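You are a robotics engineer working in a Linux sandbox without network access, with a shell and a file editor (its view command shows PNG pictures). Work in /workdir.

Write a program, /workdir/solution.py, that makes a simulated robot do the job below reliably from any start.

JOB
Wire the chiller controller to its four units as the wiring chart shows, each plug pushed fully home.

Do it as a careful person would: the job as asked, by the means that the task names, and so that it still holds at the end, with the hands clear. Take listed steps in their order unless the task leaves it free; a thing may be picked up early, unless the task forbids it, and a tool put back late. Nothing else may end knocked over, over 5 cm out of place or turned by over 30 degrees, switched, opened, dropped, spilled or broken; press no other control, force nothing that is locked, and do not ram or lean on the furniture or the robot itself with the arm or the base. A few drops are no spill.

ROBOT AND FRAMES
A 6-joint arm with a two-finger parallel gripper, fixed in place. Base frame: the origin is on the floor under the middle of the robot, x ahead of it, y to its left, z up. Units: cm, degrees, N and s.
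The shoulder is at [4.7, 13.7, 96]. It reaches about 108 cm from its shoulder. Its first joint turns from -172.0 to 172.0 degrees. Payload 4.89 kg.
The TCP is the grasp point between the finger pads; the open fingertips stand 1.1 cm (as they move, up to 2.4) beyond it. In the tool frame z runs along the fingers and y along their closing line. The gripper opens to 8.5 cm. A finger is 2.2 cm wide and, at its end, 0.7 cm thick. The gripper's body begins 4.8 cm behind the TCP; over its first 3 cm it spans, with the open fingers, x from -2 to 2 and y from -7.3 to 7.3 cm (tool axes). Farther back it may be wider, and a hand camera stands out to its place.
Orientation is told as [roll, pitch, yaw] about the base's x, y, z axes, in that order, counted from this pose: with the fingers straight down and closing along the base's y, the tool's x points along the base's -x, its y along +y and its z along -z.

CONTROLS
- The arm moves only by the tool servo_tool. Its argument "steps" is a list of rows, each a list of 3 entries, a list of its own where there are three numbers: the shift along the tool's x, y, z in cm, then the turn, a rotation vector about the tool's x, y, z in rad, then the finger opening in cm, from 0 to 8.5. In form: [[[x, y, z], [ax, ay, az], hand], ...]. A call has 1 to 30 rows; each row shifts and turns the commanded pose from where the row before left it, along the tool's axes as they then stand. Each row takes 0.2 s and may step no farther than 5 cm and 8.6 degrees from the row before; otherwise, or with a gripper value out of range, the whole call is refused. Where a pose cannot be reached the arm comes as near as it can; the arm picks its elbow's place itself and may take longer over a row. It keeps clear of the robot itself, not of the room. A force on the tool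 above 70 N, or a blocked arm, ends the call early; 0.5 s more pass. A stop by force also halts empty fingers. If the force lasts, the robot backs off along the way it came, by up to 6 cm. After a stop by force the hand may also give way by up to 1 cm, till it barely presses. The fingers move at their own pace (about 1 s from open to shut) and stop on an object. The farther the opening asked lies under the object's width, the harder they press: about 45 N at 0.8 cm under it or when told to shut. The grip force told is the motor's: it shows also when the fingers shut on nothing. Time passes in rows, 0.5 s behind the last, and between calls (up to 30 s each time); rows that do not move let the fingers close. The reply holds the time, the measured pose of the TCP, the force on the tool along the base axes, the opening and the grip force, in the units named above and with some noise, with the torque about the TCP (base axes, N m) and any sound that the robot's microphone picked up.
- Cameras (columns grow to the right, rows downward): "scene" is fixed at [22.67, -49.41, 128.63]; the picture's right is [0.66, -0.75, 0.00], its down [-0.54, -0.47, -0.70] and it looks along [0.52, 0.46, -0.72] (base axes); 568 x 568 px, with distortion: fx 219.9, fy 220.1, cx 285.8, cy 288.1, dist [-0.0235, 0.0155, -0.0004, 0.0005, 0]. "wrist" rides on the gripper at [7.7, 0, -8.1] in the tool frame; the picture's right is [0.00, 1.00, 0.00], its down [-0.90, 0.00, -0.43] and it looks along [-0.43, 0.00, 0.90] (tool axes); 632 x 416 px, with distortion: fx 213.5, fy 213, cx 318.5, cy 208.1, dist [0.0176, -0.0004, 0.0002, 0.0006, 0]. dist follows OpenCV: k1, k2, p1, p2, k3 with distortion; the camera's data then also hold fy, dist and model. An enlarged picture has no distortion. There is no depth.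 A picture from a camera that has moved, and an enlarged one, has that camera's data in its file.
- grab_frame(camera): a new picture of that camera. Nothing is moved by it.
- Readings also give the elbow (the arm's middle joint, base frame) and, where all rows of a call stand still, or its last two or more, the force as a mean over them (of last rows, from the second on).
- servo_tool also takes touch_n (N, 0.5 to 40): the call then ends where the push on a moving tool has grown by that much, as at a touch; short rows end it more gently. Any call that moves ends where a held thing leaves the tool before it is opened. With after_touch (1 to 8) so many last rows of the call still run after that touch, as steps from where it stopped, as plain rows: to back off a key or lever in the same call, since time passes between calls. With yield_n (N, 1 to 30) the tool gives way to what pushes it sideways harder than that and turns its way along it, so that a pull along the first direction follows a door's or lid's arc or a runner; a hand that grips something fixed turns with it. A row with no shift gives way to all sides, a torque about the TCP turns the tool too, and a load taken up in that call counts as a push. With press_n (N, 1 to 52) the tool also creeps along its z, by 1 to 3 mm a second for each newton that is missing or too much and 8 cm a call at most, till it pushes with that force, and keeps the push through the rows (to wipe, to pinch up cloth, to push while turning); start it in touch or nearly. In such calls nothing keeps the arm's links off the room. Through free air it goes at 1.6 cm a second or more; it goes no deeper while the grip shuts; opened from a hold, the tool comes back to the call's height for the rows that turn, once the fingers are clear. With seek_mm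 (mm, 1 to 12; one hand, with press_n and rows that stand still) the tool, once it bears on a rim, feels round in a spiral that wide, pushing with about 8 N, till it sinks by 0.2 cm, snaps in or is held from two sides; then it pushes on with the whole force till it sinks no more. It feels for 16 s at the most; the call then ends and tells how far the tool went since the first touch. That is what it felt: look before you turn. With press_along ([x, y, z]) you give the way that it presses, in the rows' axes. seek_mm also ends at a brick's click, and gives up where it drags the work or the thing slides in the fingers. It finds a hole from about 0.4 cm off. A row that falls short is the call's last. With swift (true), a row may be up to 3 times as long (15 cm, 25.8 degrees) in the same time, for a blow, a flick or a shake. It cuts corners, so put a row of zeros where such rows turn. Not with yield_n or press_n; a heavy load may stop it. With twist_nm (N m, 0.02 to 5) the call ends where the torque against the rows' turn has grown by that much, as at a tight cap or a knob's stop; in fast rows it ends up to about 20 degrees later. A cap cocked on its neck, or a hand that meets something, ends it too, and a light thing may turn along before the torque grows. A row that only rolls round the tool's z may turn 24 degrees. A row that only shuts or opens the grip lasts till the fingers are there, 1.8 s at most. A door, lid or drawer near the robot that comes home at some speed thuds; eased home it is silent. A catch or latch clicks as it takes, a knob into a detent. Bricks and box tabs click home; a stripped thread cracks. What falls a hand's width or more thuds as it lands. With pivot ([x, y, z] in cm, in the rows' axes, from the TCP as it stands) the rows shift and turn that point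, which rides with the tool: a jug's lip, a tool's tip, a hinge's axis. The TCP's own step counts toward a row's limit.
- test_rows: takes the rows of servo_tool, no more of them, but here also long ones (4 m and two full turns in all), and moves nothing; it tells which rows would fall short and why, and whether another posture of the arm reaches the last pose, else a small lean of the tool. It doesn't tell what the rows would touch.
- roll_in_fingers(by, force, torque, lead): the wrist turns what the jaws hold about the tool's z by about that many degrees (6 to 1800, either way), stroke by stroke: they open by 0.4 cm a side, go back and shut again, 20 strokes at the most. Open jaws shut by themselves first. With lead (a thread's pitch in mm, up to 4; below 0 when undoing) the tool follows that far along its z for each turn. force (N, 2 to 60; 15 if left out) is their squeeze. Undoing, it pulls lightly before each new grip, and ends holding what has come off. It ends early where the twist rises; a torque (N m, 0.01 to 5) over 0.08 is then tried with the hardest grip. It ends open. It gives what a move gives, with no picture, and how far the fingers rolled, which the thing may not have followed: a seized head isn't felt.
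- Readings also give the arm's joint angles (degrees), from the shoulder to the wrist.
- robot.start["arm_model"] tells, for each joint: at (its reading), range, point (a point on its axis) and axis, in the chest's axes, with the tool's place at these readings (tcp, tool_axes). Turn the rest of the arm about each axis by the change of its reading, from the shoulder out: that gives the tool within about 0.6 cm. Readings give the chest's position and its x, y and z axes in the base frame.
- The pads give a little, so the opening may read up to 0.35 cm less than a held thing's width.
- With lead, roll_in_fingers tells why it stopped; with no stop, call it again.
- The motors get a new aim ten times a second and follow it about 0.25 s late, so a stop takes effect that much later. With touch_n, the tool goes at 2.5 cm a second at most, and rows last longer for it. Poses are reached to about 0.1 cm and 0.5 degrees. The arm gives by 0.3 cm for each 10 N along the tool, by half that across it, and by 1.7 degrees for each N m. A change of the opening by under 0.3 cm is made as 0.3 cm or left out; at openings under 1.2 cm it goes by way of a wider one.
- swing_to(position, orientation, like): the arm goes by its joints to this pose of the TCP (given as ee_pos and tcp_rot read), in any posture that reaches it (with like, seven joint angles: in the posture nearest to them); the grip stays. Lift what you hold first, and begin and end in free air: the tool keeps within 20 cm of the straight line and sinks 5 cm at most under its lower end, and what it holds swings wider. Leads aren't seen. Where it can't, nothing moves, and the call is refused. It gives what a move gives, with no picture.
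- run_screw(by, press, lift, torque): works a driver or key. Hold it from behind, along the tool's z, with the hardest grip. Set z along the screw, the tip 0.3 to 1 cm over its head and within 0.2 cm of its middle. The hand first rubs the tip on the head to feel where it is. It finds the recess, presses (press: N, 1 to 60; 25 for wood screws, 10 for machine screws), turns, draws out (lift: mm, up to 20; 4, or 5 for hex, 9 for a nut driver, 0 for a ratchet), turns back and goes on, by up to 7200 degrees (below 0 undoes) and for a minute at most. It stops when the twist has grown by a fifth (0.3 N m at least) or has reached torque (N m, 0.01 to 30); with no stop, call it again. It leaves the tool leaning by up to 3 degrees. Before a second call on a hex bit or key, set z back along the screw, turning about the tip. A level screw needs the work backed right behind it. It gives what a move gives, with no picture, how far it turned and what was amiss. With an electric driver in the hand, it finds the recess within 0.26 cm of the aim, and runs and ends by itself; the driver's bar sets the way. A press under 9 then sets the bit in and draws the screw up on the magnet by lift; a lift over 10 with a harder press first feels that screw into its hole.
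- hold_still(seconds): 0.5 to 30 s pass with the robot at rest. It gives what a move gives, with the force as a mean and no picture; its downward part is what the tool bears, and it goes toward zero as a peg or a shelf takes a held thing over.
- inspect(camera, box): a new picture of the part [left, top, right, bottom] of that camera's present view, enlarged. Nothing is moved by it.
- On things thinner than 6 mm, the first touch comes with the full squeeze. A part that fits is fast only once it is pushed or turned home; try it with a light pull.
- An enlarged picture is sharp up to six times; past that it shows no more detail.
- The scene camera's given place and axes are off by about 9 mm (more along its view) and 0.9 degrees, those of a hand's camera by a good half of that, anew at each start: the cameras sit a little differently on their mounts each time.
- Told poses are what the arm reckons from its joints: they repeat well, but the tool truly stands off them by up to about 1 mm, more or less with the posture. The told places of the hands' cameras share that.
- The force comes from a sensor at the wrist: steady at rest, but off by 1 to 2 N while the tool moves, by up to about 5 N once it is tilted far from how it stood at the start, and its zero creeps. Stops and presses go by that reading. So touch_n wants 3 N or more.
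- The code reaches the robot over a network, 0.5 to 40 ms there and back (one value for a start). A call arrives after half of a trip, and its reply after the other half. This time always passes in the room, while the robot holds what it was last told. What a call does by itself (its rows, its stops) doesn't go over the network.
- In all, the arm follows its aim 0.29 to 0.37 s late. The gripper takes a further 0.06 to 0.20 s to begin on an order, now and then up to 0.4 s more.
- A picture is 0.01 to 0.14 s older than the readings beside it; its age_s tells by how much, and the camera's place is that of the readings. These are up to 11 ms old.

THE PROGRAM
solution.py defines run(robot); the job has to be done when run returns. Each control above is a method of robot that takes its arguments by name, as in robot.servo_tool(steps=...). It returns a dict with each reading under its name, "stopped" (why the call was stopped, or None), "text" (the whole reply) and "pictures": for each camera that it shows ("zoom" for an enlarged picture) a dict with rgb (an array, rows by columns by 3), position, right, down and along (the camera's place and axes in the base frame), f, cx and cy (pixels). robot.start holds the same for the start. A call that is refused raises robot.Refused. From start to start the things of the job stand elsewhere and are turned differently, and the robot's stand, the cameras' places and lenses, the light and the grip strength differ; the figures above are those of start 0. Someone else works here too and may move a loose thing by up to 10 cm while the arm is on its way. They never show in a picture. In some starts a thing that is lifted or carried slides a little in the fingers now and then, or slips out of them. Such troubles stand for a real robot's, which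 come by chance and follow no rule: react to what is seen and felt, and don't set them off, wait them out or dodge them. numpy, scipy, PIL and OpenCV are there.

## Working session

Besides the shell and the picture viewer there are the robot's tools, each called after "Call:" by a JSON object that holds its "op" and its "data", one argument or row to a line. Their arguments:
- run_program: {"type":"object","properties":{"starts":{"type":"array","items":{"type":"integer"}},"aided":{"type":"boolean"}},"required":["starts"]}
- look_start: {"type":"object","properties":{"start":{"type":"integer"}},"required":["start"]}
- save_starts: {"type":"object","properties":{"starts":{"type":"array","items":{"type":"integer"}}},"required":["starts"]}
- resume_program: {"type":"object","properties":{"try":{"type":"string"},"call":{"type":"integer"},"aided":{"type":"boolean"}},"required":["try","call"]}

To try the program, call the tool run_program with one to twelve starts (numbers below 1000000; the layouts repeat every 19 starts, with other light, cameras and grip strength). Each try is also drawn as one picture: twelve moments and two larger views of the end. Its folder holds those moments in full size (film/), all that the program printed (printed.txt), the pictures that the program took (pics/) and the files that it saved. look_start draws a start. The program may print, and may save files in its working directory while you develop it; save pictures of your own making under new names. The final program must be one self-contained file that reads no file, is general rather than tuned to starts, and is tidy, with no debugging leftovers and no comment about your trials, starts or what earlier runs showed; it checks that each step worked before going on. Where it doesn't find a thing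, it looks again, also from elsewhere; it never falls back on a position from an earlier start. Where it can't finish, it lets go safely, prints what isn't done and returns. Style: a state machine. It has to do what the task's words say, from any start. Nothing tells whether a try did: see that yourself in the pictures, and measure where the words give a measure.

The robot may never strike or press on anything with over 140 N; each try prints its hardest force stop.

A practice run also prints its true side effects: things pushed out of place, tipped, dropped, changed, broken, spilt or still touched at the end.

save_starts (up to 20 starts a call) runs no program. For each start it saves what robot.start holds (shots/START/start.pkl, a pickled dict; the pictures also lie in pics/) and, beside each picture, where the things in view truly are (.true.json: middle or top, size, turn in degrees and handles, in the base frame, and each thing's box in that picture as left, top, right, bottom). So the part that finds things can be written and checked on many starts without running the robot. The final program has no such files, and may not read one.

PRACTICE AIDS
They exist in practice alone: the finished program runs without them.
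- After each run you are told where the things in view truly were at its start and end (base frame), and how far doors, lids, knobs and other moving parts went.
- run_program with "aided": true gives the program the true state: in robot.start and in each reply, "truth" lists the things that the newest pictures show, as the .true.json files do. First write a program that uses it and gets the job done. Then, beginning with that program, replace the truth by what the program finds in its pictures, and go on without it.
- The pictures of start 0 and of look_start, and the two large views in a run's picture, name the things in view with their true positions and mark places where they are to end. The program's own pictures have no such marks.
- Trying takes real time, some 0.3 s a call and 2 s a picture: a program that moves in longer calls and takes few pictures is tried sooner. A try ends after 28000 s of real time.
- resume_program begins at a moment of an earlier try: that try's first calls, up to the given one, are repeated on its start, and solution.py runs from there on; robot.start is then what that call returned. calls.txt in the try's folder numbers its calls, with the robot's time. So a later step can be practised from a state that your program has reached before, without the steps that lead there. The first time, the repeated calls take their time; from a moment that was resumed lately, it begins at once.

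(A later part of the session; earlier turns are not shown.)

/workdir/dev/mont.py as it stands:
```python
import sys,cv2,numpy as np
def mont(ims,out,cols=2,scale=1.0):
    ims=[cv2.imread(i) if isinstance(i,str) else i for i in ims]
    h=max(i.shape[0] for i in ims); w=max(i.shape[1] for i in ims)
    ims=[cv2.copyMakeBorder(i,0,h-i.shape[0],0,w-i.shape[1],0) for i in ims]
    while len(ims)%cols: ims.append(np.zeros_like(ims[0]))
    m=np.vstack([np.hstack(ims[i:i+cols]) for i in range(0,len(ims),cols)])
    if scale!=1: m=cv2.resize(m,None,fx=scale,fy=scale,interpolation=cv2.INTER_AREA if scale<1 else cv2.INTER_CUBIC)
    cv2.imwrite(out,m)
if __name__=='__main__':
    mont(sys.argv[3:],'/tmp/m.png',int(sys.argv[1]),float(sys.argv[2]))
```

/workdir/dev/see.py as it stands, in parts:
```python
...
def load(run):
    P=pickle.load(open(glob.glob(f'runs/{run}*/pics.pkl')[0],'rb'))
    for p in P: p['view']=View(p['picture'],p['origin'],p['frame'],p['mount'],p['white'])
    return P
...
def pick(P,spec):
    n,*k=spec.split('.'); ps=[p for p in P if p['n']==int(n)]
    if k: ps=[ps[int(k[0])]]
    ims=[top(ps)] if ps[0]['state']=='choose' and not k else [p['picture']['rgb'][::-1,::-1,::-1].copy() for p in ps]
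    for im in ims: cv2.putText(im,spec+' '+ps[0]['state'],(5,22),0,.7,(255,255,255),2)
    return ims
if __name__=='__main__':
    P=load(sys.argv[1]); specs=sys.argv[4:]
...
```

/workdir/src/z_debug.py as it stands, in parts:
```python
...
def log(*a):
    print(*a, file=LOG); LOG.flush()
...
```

```bash
cd /workdir && python3 - <<'EOF'
import re
def blocks(run):
    L=open(f'runs/{run}/log.txt').read().split('\n'); B=[]
    for l in L:
        if re.match(r'\d+ ',l): B.append([l])
        elif B: B[-1].append(l)
    return B
for run in ('010_start18','010_start1','010_start7','010_start2'):
    B=blocks(run); print('=====',run)
    for i,b in enumerate(B):
        if 'push_home' in b[0] and not any('snap' in l for l in b+B[i-1]):
            for bb in B[i-2:i+2]:
                ls=bb if len(bb)<9 else bb[:5]+['   ...']+bb[-3:]
                print('\n'.join(l[:150] for l in ls))
EOF
```

```text
===== 010_start18
===== 010_start1
===== 010_start7
41 aim call 177 t 358.1
   fit r(-3.9,17.9,2.92|0,-0) conf 0.93 d [ 0.11  0.02 -0.03] [-0.5  0.7  0.3] err [ 0.11  0.01 -0.06] yaw 0 tilt 90
   socket seen [ 0.   -0.01  0.01]
42 enter call 178 t 358.1
      gap 1.39 F [-0.2   0.14  0.34] yz [-0.07  0.02] w 1.6 
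   ! 180 stopped in row 8: the force on the tool changed by as much as was asked; the commanded pose now lies on the row's line, as far along as the t
      gap 0.66 F [ 0.92  0.49 -0.2 ] yz [ 0.02 -0.  ] w 1.6 
      gap 0.43 F [-7.71  0.72  0.22] yz [-0.02 -0.04] w 1.6 went since the first touch: [0.3, -0.19, 0.27]
chest position: [-0.01, 0.01, 96.0]
chest axes: [[1.0, 0.0, 0.0001], [0.0, 1.0, -0.0003], [-0.0001, 0.0003, 1.0]]
43 push_home call 181 t 379.3
      gap 0.43 F [-13.31   8.81   5.13] yz [-0.01 -0.04] w 1.6 
      gap 0.42 F [-20.85   3.84   5.48] yz [-0.   -0.05] w 1.6 
      gap 0.40 F [-27.29   1.91   4.36] yz [ 0.02 -0.05] w 1.6 
      gap 0.34 F [-32.53   0.6    3.97] yz [ 0.01 -0.06] w 1.6 
   ...
      gap -0.58 F [-51.84  -1.85   2.54] yz [-0.02 -0.03] w 1.6 
      gap -0.58 F [-57.68  -0.82   3.31] yz [-0.02 -0.04] w 1.6 
      gap -0.57 F [-13.63   5.47  -6.6 ] yz [-0.03  0.01] w 1.6 
44 release call 195 t 400.8
49 aim call 213 t 438.3
   fit r(-3.9,-6.5,3.02|-1,-1) conf 0.87 d [0.21 0.04 0.02] [-0.7  1.6 -0.1] err [0.   0.   0.04] yaw 0 tilt 89
   socket seen [0. 0. 0.]
50 enter call 214 t 438.3
      gap 1.45 F [-1.16  0.33  0.45] yz [-0.03  0.03] w 1.6 
   ! 216 stopped in row 8: the force on the tool changed by as much as was asked; the commanded pose now lies on the row's line, as far along as the t
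      gap 0.66 F [-1.2   0.21  0.2 ] yz [0.07 0.  ] w 1.6 
      gap 0.46 F [-8.36  1.    0.21] yz [0.   0.07] w 1.6 tool went since the first touch: [0.36, -0.12, 0.23]
chest position: [-0.03, -0.0, 96.01]
chest axes: [[1.0, 0.0, 0.0003], [0.0, 1.0, 0.0], [-0.0003, 0.0, 1.0]]
51 push_home call 217 t 459.6
      gap 0.45 F [-16.86  -9.87   3.77] yz [0.02 0.05] w 1.6 
      gap 0.44 F [-22.91  -6.96   3.11] yz [0.02 0.06] w 1.6 
      gap 0.39 F [-28.43  -5.1    3.48] yz [0.04 0.05] w 1.6 
      gap 0.35 F [-32.8   -2.51   4.92] yz [0.03 0.06] w 1.6 
   ...
      gap -0.80 F [-49.03  -0.12   2.59] yz [0.   0.14] w 1.6 
      gap -0.80 F [-55.1   -1.15   3.33] yz [0.01 0.13] w 1.6 
      gap -0.79 F [-7.12  4.14 -7.28] yz [-0.   0.2] w 1.6 
52 release call 231 t 481.1
===== 010_start2
77 aim call 308 t 626.7
   fit r(-4.2,-6.6,2.86|-1,2) conf 0.90 d [ 0.06  0.07 -0.  ] [-0.4 -2.  -0.1] err [0.06 0.04 0.14] yaw -180 tilt 93
   socket seen [-0.   -0.02  0.01]
78 enter call 309 t 626.7
      gap 1.48 F [ 0.81  2.64 -0.24] yz [0.04 0.07] w 1.61 
   ! 311 stopped in row 8: the force on the tool changed by as much as was asked; the commanded pose now lies on the row's line, as far along as the t
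      gap 0.69 F [ 2.76  2.33 -0.1 ] yz [0.05 0.02] w 1.61 
      gap 0.42 F [-6.6   1.89  0.32] yz [ 0.04 -0.02] w 1.61 nt since the first touch: [0.32, -0.34, 0.38]
chest position: [-0.04, 0.02, 96.02]
chest axes: [[1.0, 0.0, 0.0002], [0.0, 1.0, -0.0002], [-0.0002, 0.0002, 1.0]]
79 push_home call 312 t 648.1
      gap 0.42 F [-13.72   1.67   1.55] yz [ 0.03 -0.02] w 1.61 
      gap 0.42 F [-20.09   0.71   2.44] yz [ 0.04 -0.02] w 1.61 
      gap 0.40 F [-26.7    0.35   3.23] yz [ 0.03 -0.  ] w 1.61 
      gap 0.39 F [-32.36  -0.99   4.64] yz [ 0.03 -0.01] w 1.61 
   ...
      gap -0.59 F [-46.83  -1.66   1.78] yz [0.04 0.  ] w 1.61 
      gap -0.60 F [-54.02  -0.33   2.87] yz [0.04 0.  ] w 1.61 
      gap -0.59 F [-8.05  1.36 -8.53] yz [0.04 0.05] w 1.61 
80 release call 325 t 668.1
```

```bash
cd /workdir && cat > dev/lg.py <<'EOF'
"""lg.py run from to : states of a run's log"""
import re,sys,glob
def blocks(run):
    L=open(glob.glob(f'runs/{run}/log.txt')[0]).read().split('\n'); B=[]
    for l in L:
        if re.match(r'\d+ ',l): B.append([l])
        elif B and not l.startswith('chest'): B[-1].append(re.sub(r'the force on the tool changed.*?got','TOUCH',l))
    return B
if __name__=='__main__':
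    B=blocks(sys.argv[1])
    for b in B[int(sys.argv[2])-1:int(sys.argv[3])]: print('\n'.join(l[:190] for l in b))
EOF
python3 dev/lg.py 010_start7 51 51; python3 dev/lg.py 010_start2 79 79; for r in 18 1; do echo == $r; grep -n -B3 -A2 "arm's way" runs/010_start$r/log.txt | cut -c1-260; done
```

```text
51 push_home call 217 t 459.6
      gap 0.45 F [-16.86  -9.87   3.77] yz [0.02 0.05] w 1.6 
      gap 0.44 F [-22.91  -6.96   3.11] yz [0.02 0.06] w 1.6 
      gap 0.39 F [-28.43  -5.1    3.48] yz [0.04 0.05] w 1.6 
      gap 0.35 F [-32.8   -2.51   4.92] yz [0.03 0.06] w 1.6 
      gap 0.32 F [-38.33  -3.27   4.03] yz [0.04 0.05] w 1.6 
      gap 0.20 F [-40.52  -1.37   1.9 ] yz [0.01 0.08] w 1.6 
      gap -0.15 F [-37.11  -1.91   1.71] yz [0.03 0.1 ] w 1.6 
      gap -0.20 F [-39.86  -1.28   1.93] yz [0.03 0.09] w 1.6 
      gap -0.57 F [-36.76  -1.68   2.06] yz [0.03 0.13] w 1.6 
      gap -0.61 F [-39.97  -1.49   2.06] yz [0.03 0.14] w 1.6 
      gap -0.79 F [-41.48   0.57   3.13] yz [0.01 0.14] w 1.6 
      gap -0.80 F [-49.03  -0.12   2.59] yz [0.   0.14] w 1.6 
      gap -0.80 F [-55.1   -1.15   3.33] yz [0.01 0.13] w 1.6 
      gap -0.79 F [-7.12  4.14 -7.28] yz [-0.   0.2] w 1.6 
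79 push_home call 312 t 648.1
      gap 0.42 F [-13.72   1.67   1.55] yz [ 0.03 -0.02] w 1.61 
      gap 0.42 F [-20.09   0.71   2.44] yz [ 0.04 -0.02] w 1.61 
      gap 0.40 F [-26.7    0.35   3.23] yz [ 0.03 -0.  ] w 1.61 
      gap 0.39 F [-32.36  -0.99   4.64] yz [ 0.03 -0.01] w 1.61 
      gap 0.37 F [-37.51   0.1    3.92] yz [ 0.04 -0.01] w 1.61 
      gap 0.32 F [-41.2   -0.25   5.  ] yz [ 0.02 -0.01] w 1.61 
      gap 0.19 F [-43.59  -0.79   3.55] yz [0.03 0.  ] w 1.61 
      gap -0.06 F [-44.53  -0.46   2.77] yz [0.03 0.01] w 1.61 
      gap -0.27 F [-44.18  -1.32   3.28] yz [ 0.04 -0.01] w 1.61 
      gap -0.59 F [-41.73  -0.38   0.89] yz [0.04 0.01] w 1.61 
      gap -0.59 F [-46.83  -1.66   1.78] yz [0.04 0.  ] w 1.61 
      gap -0.60 F [-54.02  -0.33   2.87] yz [0.04 0.  ] w 1.61 
      gap -0.59 F [-8.05  1.36 -8.53] yz [0.04 0.05] w 1.61 
== 18
223-68 rise call 273 t 562.5
224-   ! 274 stopped in row 6: the force on the tool passed its limit at 73 N (the readings are from after the stop); the commanded pose is now the measured one None [14.2, -9.0, -14.6]
225-   ! 275 None pop [2.1, -23.9, -21.6]
226:   SETBACK something is in the arm's way
227-69 choose call 275 t 566.5
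228-   ! 276 stopped in row 4: the force on the tool passed its limit at 99 N (the readings are from after the stop); the commanded pose is now the measured one None [-5.2, -23.7, -24.0]
229:   SETBACK something is in the arm's way
230-   loose y(-19.0,10.4,0.84|79,0)
231-   -> y(-19.0,10.4,0.84|79,0) [0.  6.6 3. ]
== 1
205-64 rise call 264 t 520.3
206-   ! 265 stopped in row 5: the force on the tool passed its limit at 91 N (the readings are from after the stop); the commanded pose is now the measured one None [7.7, -5.7, -8.4]
207-   ! 266 None pop [0.9, 0.5, 0.0]
208:   SETBACK something is in the arm's way
209-65 choose call 266 t 524.1
210-   loose y(-16.9,19.4,0.85|96,-1)
```

```bash
cd /workdir && python3 - <<'EOF'
import sys,re; sys.path.insert(0,'dev')
from lg import blocks
for run in ('009_start18','010_start18','010_start1','010_start7','010_start2'):
    B=blocks(run); out=[]
    for i,b in enumerate(B):
        if 'push_home' in b[0]:
            col=re.search(r'fit (\w)\(\S+?,(\S+?),',B[i-2][1]); 
            F=[];sn=False
            for l in b[1:]:
                if 'snap' in l: sn=True;break
                m=re.search(r'gap (\S+) F \[ *(\S+)',l); F.append((float(m[1]),-float(m[2])))
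            en=[l for l in B[i-1] if 'gap' in l]
            g=re.search(r'gap (\S+)',en[1])[1]
            out.append(f"{col[1]}{float(col[2]):.0f}:{'S' if len(en)>2 else ''}{g}/{max([f for _,f in F]+[0]):.0f}{'' if sn else 'X'}")
    print(run,' '.join(out))
EOF
python3 dev/lg.py 010_start18 65 68; python3 dev/lg.py 010_start1 61 64
python3 - <<'EOF'
import sys; sys.argv=['']; sys.path.insert(0,'/workdir/dev')
import os; os.chdir('/workdir')
from see import *
ims=[]
for run,specs in (('010_start18',['65','66','69']),('010_start1',['61','62','65'])):
    P=load(run); ims+=sum([pick(P,s) for s in specs],[])
mont(ims,'/tmp/m.png',3,0.75)
EOF
```

```text
009_start18 b30:0.55/25 b2:0.50/23 r18:0.59/17 r-6:0.64/21 g-30:0.56/33
010_start18 b30:S0.65/23 b2:0.40/10 r18:0.48/13 r-7:0.61/17 g-30:0.63/22 g-2:0.43/12 y-18:S0.70/22 y7:0.54/15
010_start1 g-30:0.59/23 g-2:0.55/17 b30:0.50/16 b2:0.60/17 r18:0.63/21 r-7:S0.66/23 y-18:S0.69/11 y7:0.65/16
010_start7 y-18:0.60/13 y7:0.52/15 b30:S0.78/21 b2:0.50/12 r18:S0.66/58X r-6:S0.66/55X g-30:0.58/18 g-2:0.52/13
010_start2 g-30:0.52/17 g-2:0.44/12 y-18:S0.85/24 y7:0.61/16 b30:0.63/21 b2:S0.91/11 r18:S0.75/16 r-7:S0.69/54X
65 choose call 258 t 533.9
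   loose y(-8.2,16.5,0.84|40,0)
   -> y(-8.2,16.5,0.84|40,0) [0.  6.6 3. ]
66 study call 264 t 541.1
   fit y(-8.1,16.5,0.84|39,-0) conf 0.96 d [0.06 0.02 0.  ] [-0.   0.2 -0.4] err [-0.1   0.07 -0.01] yaw 0 tilt 87
    y(-10.2,14.8,0.85|39,0) {'front': 1.05, 'lean': 10, 'twist': 0, 'floor': 0.08, 'opening': 2.0}
67 pull_out call 266 t 543.2
   width 0.88 36.9 F [ 0.71 -0.25  0.29] off [-0.06  0.02  0.02]
   ! 272 stopped in row 20: TOUCH None [0.7, -1.2, -1.8]
   SETBACK the plugs can't be laid clear
68 rise call 273 t 562.5
   ! 274 stopped in row 6: the force on the tool passed its limit at 73 N (the readings are from after the stop); the commanded pose is now the measured one None [14.2, -9.0, -14.6]
   ! 275 None pop [2.1, -23.9, -21.6]
   SETBACK something is in the arm's way
61 choose call 249 t 493.2
   loose y(-14.4,24.2,0.85|46,1) y(-9.2,11.2,0.84|7,0)
   -> y(-9.2,11.2,0.84|7,0) [ -0.   -17.99   3.01]
62 study call 255 t 500.6
   fit y(-9.2,11.2,0.83|8,0) conf 0.90 d [ 0.07  0.01 -0.01] [ 0.1 -0.1  0.9] err [-0.07  0.1   0.01] yaw 0 tilt 90
    y(-11.8,10.9,0.85|8,0) {'front': 1.05, 'lean': 10, 'twist': 20, 'floor': 0.08, 'opening': 2.8}
63 pull_out call 257 t 503.8
   width 0.86 44.2 F [0.04 0.91 0.35] off [ 0.02 -0.06  0.08]
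   ! 263 stopped in row 13: TOUCH None [2.6, -1.9, -1.2]
   SETBACK the plugs can't be laid clear
64 rise call 264 t 520.3
   ! 265 stopped in row 5: the force on the tool passed its limit at 91 N (the readings are from after the stop); the commanded pose is now the measured one None [7.7, -5.7, -8.4]
   ! 266 None pop [0.9, 0.5, 0.0]
   SETBACK something is in the arm's wayTraceback (most recent call last):
  File "<stdin>", line 6, in <module>
  File "/workdir/dev/see.py", line 21, in pick
    ims=[top(ps)] if ps[0]['state']=='choose' and not k else [p['picture']['rgb'][::-1,::-1,::-1].copy() for p in ps]
                     ~~^^^
IndexError: list index out of range
```

View /tmp/m.png

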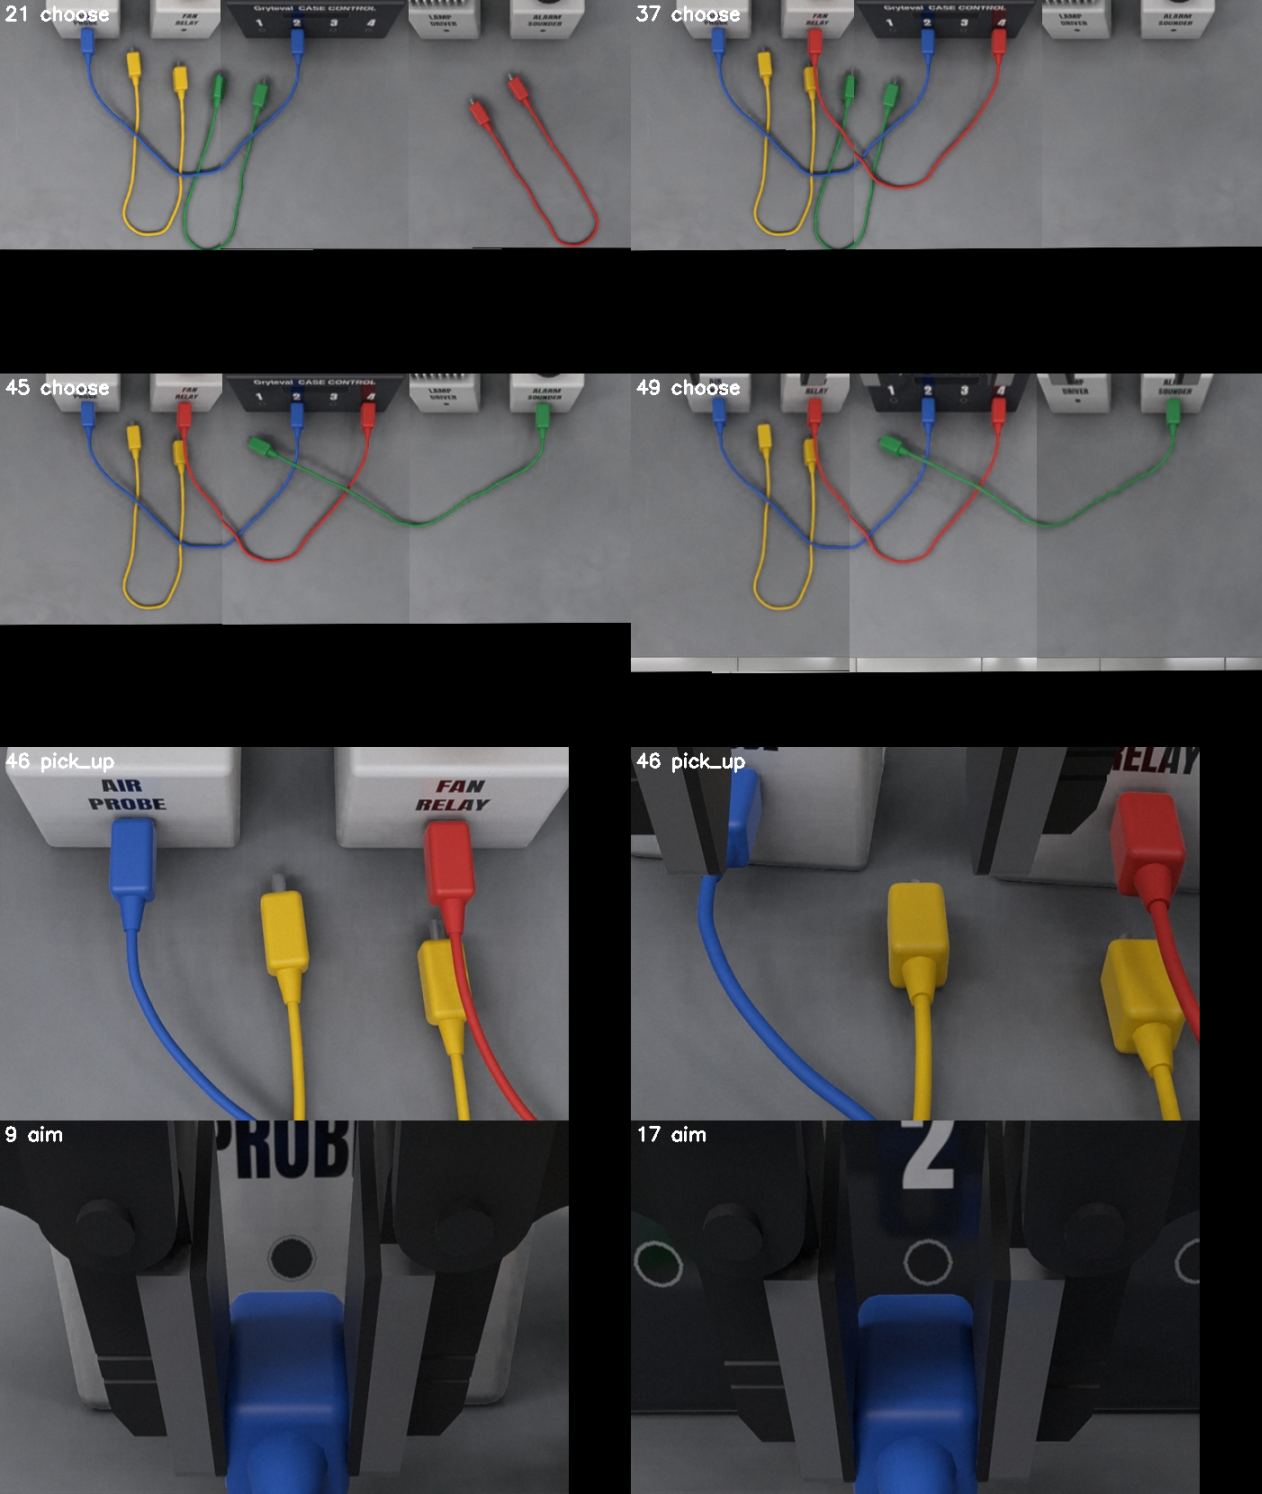

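```bash
cd /workdir && sed -i "s#runs/{run}\*/pics.pkl#runs/{run}/pics.pkl#" dev/see.py && cat > dev/multi.py <<'EOF'
"""multi.py cols scale run:spec,spec ..."""
import sys; sys.path.insert(0,'dev')
from see import *
ims=[]
for a in sys.argv[3:]:
    run,specs=a.split(':'); P=load(run); specs=specs.split(',')
    if specs==['tops']: specs=[str(n) for n in sorted({p['n'] for p in P if p['state']=='choose'})]
    ims+=sum([pick(P,s) for s in specs],[])
mont(ims,'/tmp/m.png',int(sys.argv[1]),float(sys.argv[2]))
EOF
python3 dev/multi.py 3 0.7 010_start18:65,66,69 010_start1:61,62,65; python3 - <<'EOF'
import sys,re; sys.path.insert(0,'/workdir/dev')
import os; os.chdir('/workdir')
from lg import blocks
for run in ('010_start7','010_start2'):
    B=blocks(run)
    for i,b in enumerate(B):
        if 'enter' in b[0] and sum('gap' in l for l in b)>2:
            print(run,B[i-1][1][:120]); print('\n'.join(l[:110] for l in b[3:]+B[i+1][1:3]))
EOF
```

```text
010_start7    fit b(-4.1,30.0,3.15|0,-0) conf 0.94 d [ 0.14  0.02 -0.03] [0.2 0.5 0.2] err [ 0.12  0.04 -0.03] yaw 0 tilt 89
      gap 0.78 F [ 0.14 -0.42 -0.4 ] yz [ 0.02 -0.05] w 1.6 
      gap 0.36 F [-7.4   1.12  0.92] yz [-0.01 -0.09] w 1.6 went since the first touch: [0.13, -0.33, 0.07]
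      gap 0.36 F [-11.69  -2.81  -0.01] yz [-0.01 -0.08] w 1.6 
      gap 0.35 F [-17.13  -2.69   0.61] yz [-0.01 -0.08] w 1.6 
010_start7    fit r(-3.9,17.9,2.92|0,-0) conf 0.93 d [ 0.11  0.02 -0.03] [-0.5  0.7  0.3] err [ 0.11  0.01 -0.06] yaw 0 tilt 90
      gap 0.66 F [ 0.92  0.49 -0.2 ] yz [ 0.02 -0.  ] w 1.6 
      gap 0.43 F [-7.71  0.72  0.22] yz [-0.02 -0.04] w 1.6 went since the first touch: [0.3, -0.19, 0.27]
      gap 0.43 F [-13.31   8.81   5.13] yz [-0.01 -0.04] w 1.6 
      gap 0.42 F [-20.85   3.84   5.48] yz [-0.   -0.05] w 1.6 
010_start7    fit r(-3.9,-6.5,3.02|-1,-1) conf 0.87 d [0.21 0.04 0.02] [-0.7  1.6 -0.1] err [0.   0.   0.04] yaw 0 tilt 89
      gap 0.66 F [-1.2   0.21  0.2 ] yz [0.07 0.  ] w 1.6 
      gap 0.46 F [-8.36  1.    0.21] yz [0.   0.07] w 1.6 tool went since the first touch: [0.36, -0.12, 0.23]
      gap 0.45 F [-16.86  -9.87   3.77] yz [0.02 0.05] w 1.6 
      gap 0.44 F [-22.91  -6.96   3.11] yz [0.02 0.06] w 1.6 
010_start2    fit y(-4.2,-17.9,2.84|1,1) conf 0.97 d [ 0.05  0.09 -0.04] [-0.6 -0.9  0.7] err [0.05 0.   0.02] yaw 1 tilt 91
      gap 0.85 F [ 0.42  1.84 -0.2 ] yz [ 0.06 -0.01] w 1.61 
   ! 124 stopped in row 3: it sank and bears again, or is held from two sides; the commanded pose is now the m
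      gap 0.57 F [-6.51  1.88  1.47] yz [ 0.07 -0.02] w 1.61 01, 0.0], [-0.0001, 1.0, 0.0], [0.0, 0.0, 1.0]]
stopped in row 3: it sank and bears again, or is held from two sides; the commanded pose is now the measured o
      gap 0.58 F [-6.41  1.26  1.41] yz [ 0.07 -0.02] w 1.61 
      gap 0.55 F [-11.48   0.46   2.3 ] yz [ 0.07 -0.02] w 1.61 
010_start2    fit b(-4.2,2.3,2.97|-0,1) conf 0.84 d [ 0.06  0.07 -0.03] [ 0.1 -0.7 -0.2] err [-0.05  0.03  0.14] yaw 1 tilt 92
      gap 0.91 F [0.85 1.56 0.1 ] yz [ 0.   -0.03] w 1.61 
      gap 0.36 F [-6.81  1.86  0.66] yz [0.02 0.01] w 1.61 ent since the first touch: [0.2, -0.22, 0.04]
      gap 0.37 F [-8.32  9.23  0.37] yz [0.03 0.01] w 1.61 
      gap 0.20 F [-10.71   6.38   0.66] yz [0.   0.01] w 1.61 
010_start2    fit r(-4.3,18.0,2.90|0,-4) conf 0.87 d [-0.11  0.06 -0.02] [-0.2  4.6  0.1] err [-0.04 -0.01  0.08] yaw -95 tilt 88
      gap 0.75 F [ 0.71  1.56 -0.3 ] yz [ 0.04 -0.04] w 1.67 
   ! 284 stopped in row 3: it sank and bears again, or is held from two sides; the commanded pose is now the m
      gap 0.56 F [-6.53  1.36  1.07] yz [ 0.03 -0.06] w 1.67 01, 0.0], [-0.0001, 1.0, 0.0], [0.0, 0.0, 1.0]]
stopped in row 3: it sank and bears again, or is held from two sides; the commanded pose is now the measured o
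      gap 0.55 F [-5.08  0.3   1.25] yz [ 0.02 -0.06] w 1.67 
      gap 0.56 F [-11.14  -0.88   2.22] yz [ 0.02 -0.06] w 1.67 
010_start2    fit r(-4.2,-6.6,2.86|-1,2) conf 0.90 d [ 0.06  0.07 -0.  ] [-0.4 -2.  -0.1] err [0.06 0.04 0.14] yaw -180 tilt 93
      gap 0.69 F [ 2.76  2.33 -0.1 ] yz [0.05 0.02] w 1.61 
      gap 0.42 F [-6.6   1.89  0.32] yz [ 0.04 -0.02] w 1.61 nt since the first touch: [0.32, -0.34, 0.38]
      gap 0.42 F [-13.72   1.67   1.55] yz [ 0.03 -0.02] w 1.61 
      gap 0.42 F [-20.09   0.71   2.44] yz [ 0.04 -0.02] w 1.61 
```

View /tmp/m.png

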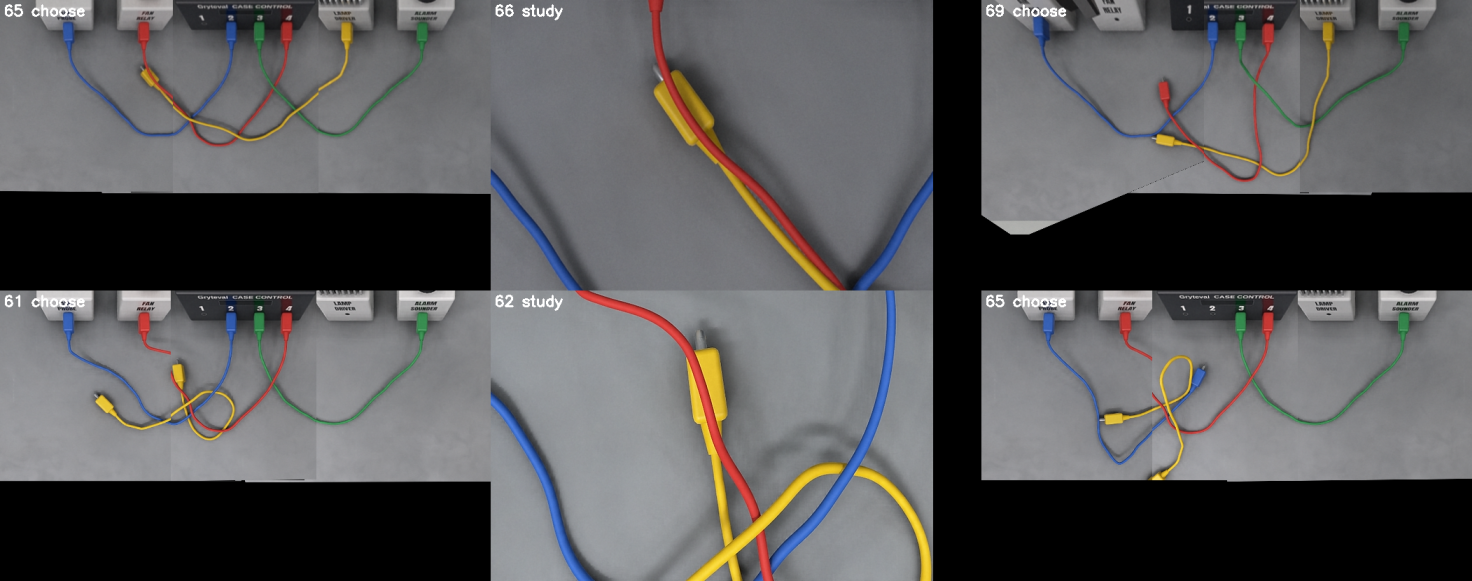

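```bash
cd /workdir && python3 dev/multi.py 4 0.56 010_start1:tops 010_start2:tops && cat src/[a-g]_*.py > solution.py && cat >> solution.py <<'EOF'

def run(robot):
    still=lambda o:[[[0,0,0],[0,0,0],o]]*3
    def show(r): print(r['ee_pos'],r['force'],r['width'],r['stopped'],r.get('heard'))
    show(robot.start)
    robot.grab_frame(camera='wrist')
    show(robot.servo_tool(steps=still(2.0))); robot.grab_frame(camera='wrist')
    for k in range(4):
        show(robot.servo_tool(steps=[[[0,0,-1],[0,0,0],2.0]]*3+still(2.0),touch_n=5))
        if k in (0,3): robot.grab_frame(camera='wrist')
EOF
```

```text
(no output)
```

View /tmp/m.png

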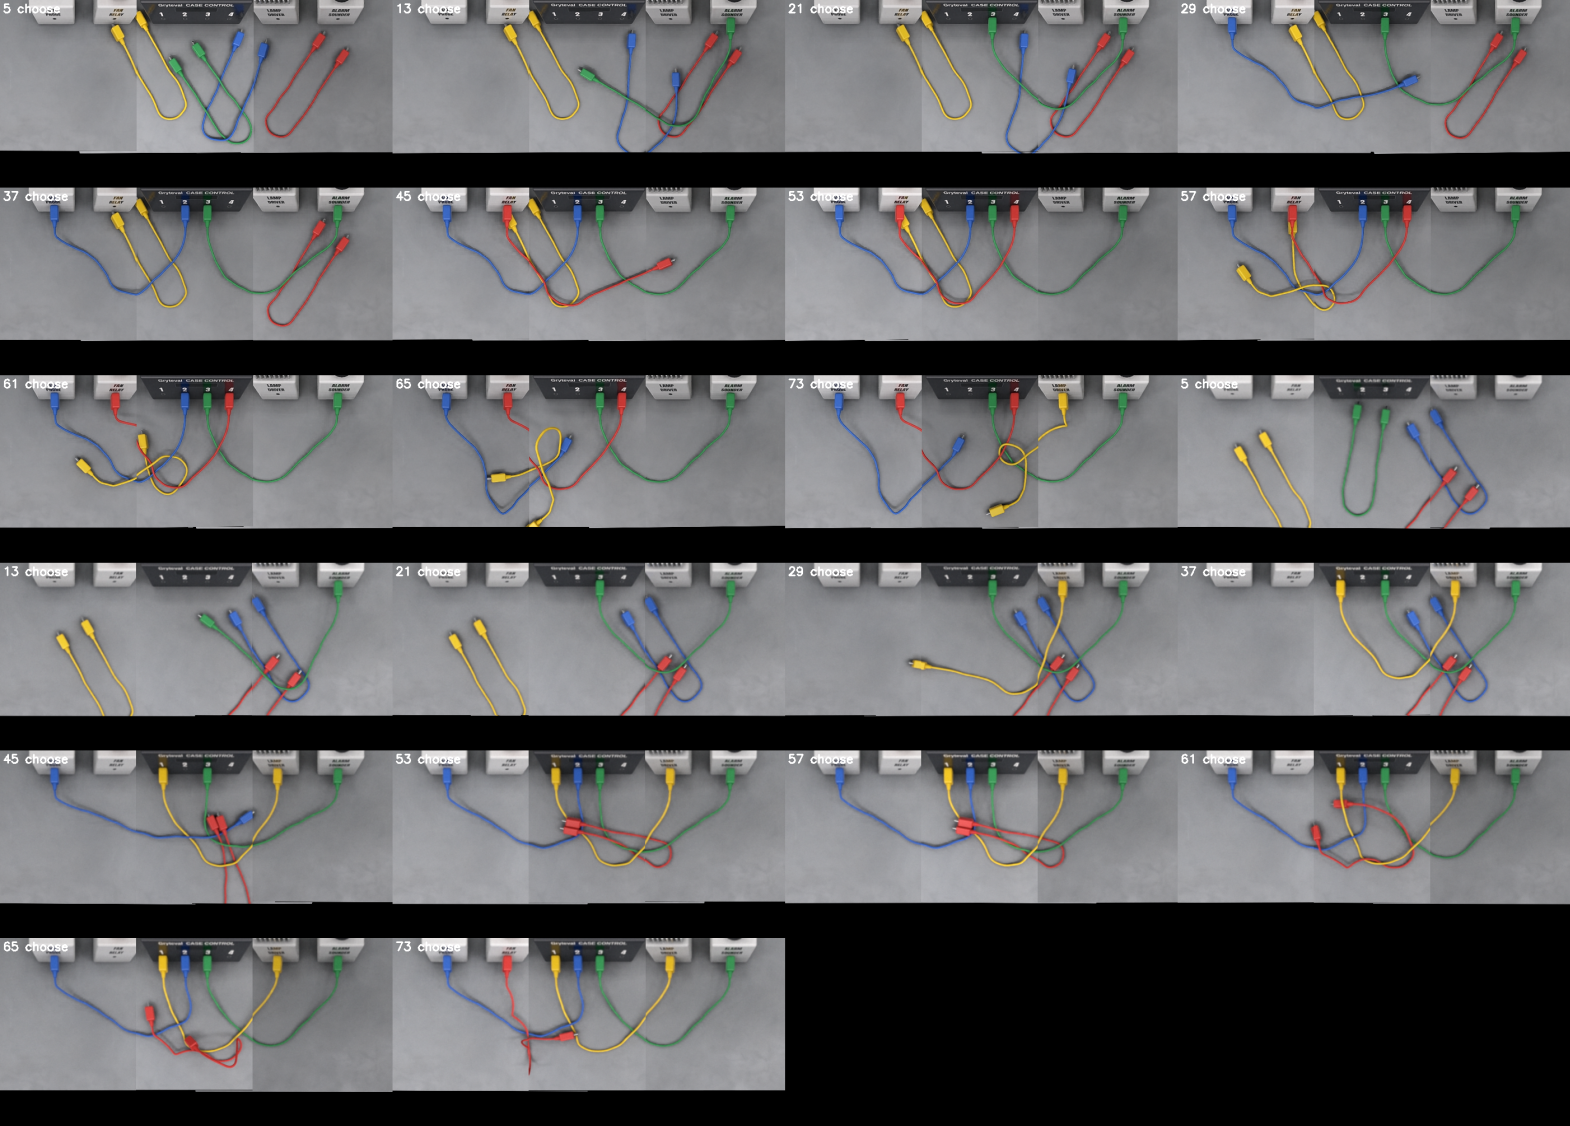

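Call:
{"op": "resume_program", "data": {
  "try": "010_start18",
  "call": 272
}}

```text
start 18: the program ran to its end; ended at 568 s after 9 calls; force stops 0; side effects: cc red lead is still touched; picture: runs/011_start18/film.png
truly, at the start (base frame, cm): red lead middle [43.0, -39.3, 74.3]; red plug middle [56.1, -39.2, 74.8], turned -103.0 degrees; red plug middle [54.8, -45.1, 74.8], turned -103.0 degrees; blue lead middle [64.6, -13.8, 74.3]; blue plug middle [72.5, -24.2, 74.8], turned -156.0 degrees; blue plug middle [67.0, -26.7, 74.8], turned -156.0 degrees; yellow lead middle [81.7, -3.4, 74.3]; yellow plug middle [93.3, -11.0, 74.8], turned -129.0 degrees; yellow plug middle [87.6, -14.0, 74.8], turned -131.0 degrees; green lead middle [74.1, -7.7, 74.3]; green plug middle [83.2, -16.9, 74.8], turned -145.0 degrees; green plug middle [78.4, -20.2, 74.8], turned -150.0 degrees
truly, at the end (base frame, cm): red lead middle [73.8, -18.3, 79.7]; red plug middle [90.3, -17.1, 77.0], turned -130.0 degrees; red plug middle [73.1, -34.3, 77.0], turned -137.0 degrees; blue lead middle [81.4, -11.0, 75.4]; blue plug middle [98.9, -8.5, 77.0], turned -133.0 degrees; blue plug middle [79.3, -28.1, 77.0], turned -135.0 degrees; yellow lead middle [60.2, -24.1, 74.9]; yellow plug middle [72.8, -10.0, 74.8], turned -56.0 degrees; yellow plug middle [65.0, -42.4, 77.0], turned -135.0 degrees; green lead middle [59.5, -33.4, 75.7]; green plug middle [76.2, -31.3, 77.0], turned -134.0 degrees; green plug middle [56.5, -50.8, 77.0], turned -136.0 degrees; wiring chart middle [95.4, -47.3, 87.3], turned -131.0 degrees
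[70.0, -11.73, 81.53] [0.7, -1.2, -1.8] 0.88 stopped in row 20: the force on the tool changed by as much as was asked; the commanded pose now lies on the row's line, as far along as the tool got None
[70.02, -11.73, 81.53] [0.1, -0.3, -1.2] 2.0 None None
[69.85, -11.74, 83.43] [4.5, -1.9, -2.5] 2.0 stopped in row 3: the force on the tool changed by as much as was asked; the commanded pose now lies on the row's line, as far along as the tool got None
[69.81, -11.73, 84.03] [6.0, -1.8, -2.9] 2.0 stopped in row 2: the force on the tool changed by as much as was asked; the commanded pose now lies on the row's line, as far along as the tool got None
[69.84, -11.69, 84.46] [8.3, -2.2, -2.3] 2.0 stopped in row 2: the force on the tool changed by as much as was asked; the commanded pose now lies on the row's line, as far along as the tool got None
[69.84, -11.7, 84.73] [8.5, -1.7, -4.2] 2.0 stopped in row 2: the force on the tool changed by as much as was asked; the commanded pose now lies on the row's line, as far along as the tool got None
```

```bash
cd /workdir && python3 - <<'EOF'
import sys,glob,cv2; sys.path.insert(0,'dev')
from mont import mont
f=sorted(glob.glob('runs/011_start18/pics/*wrist.png'))[-4:]; print(f)
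mont([cv2.imread(x)[::-1,::-1][40:260,190:450] for x in f],'/tmp/m.png',4,1.5)
EOF
```

```text
['runs/011_start18/pics/315_wrist.png', 'runs/011_start18/pics/317_wrist.png', 'runs/011_start18/pics/319_wrist.png', 'runs/011_start18/pics/323_wrist.png']
```

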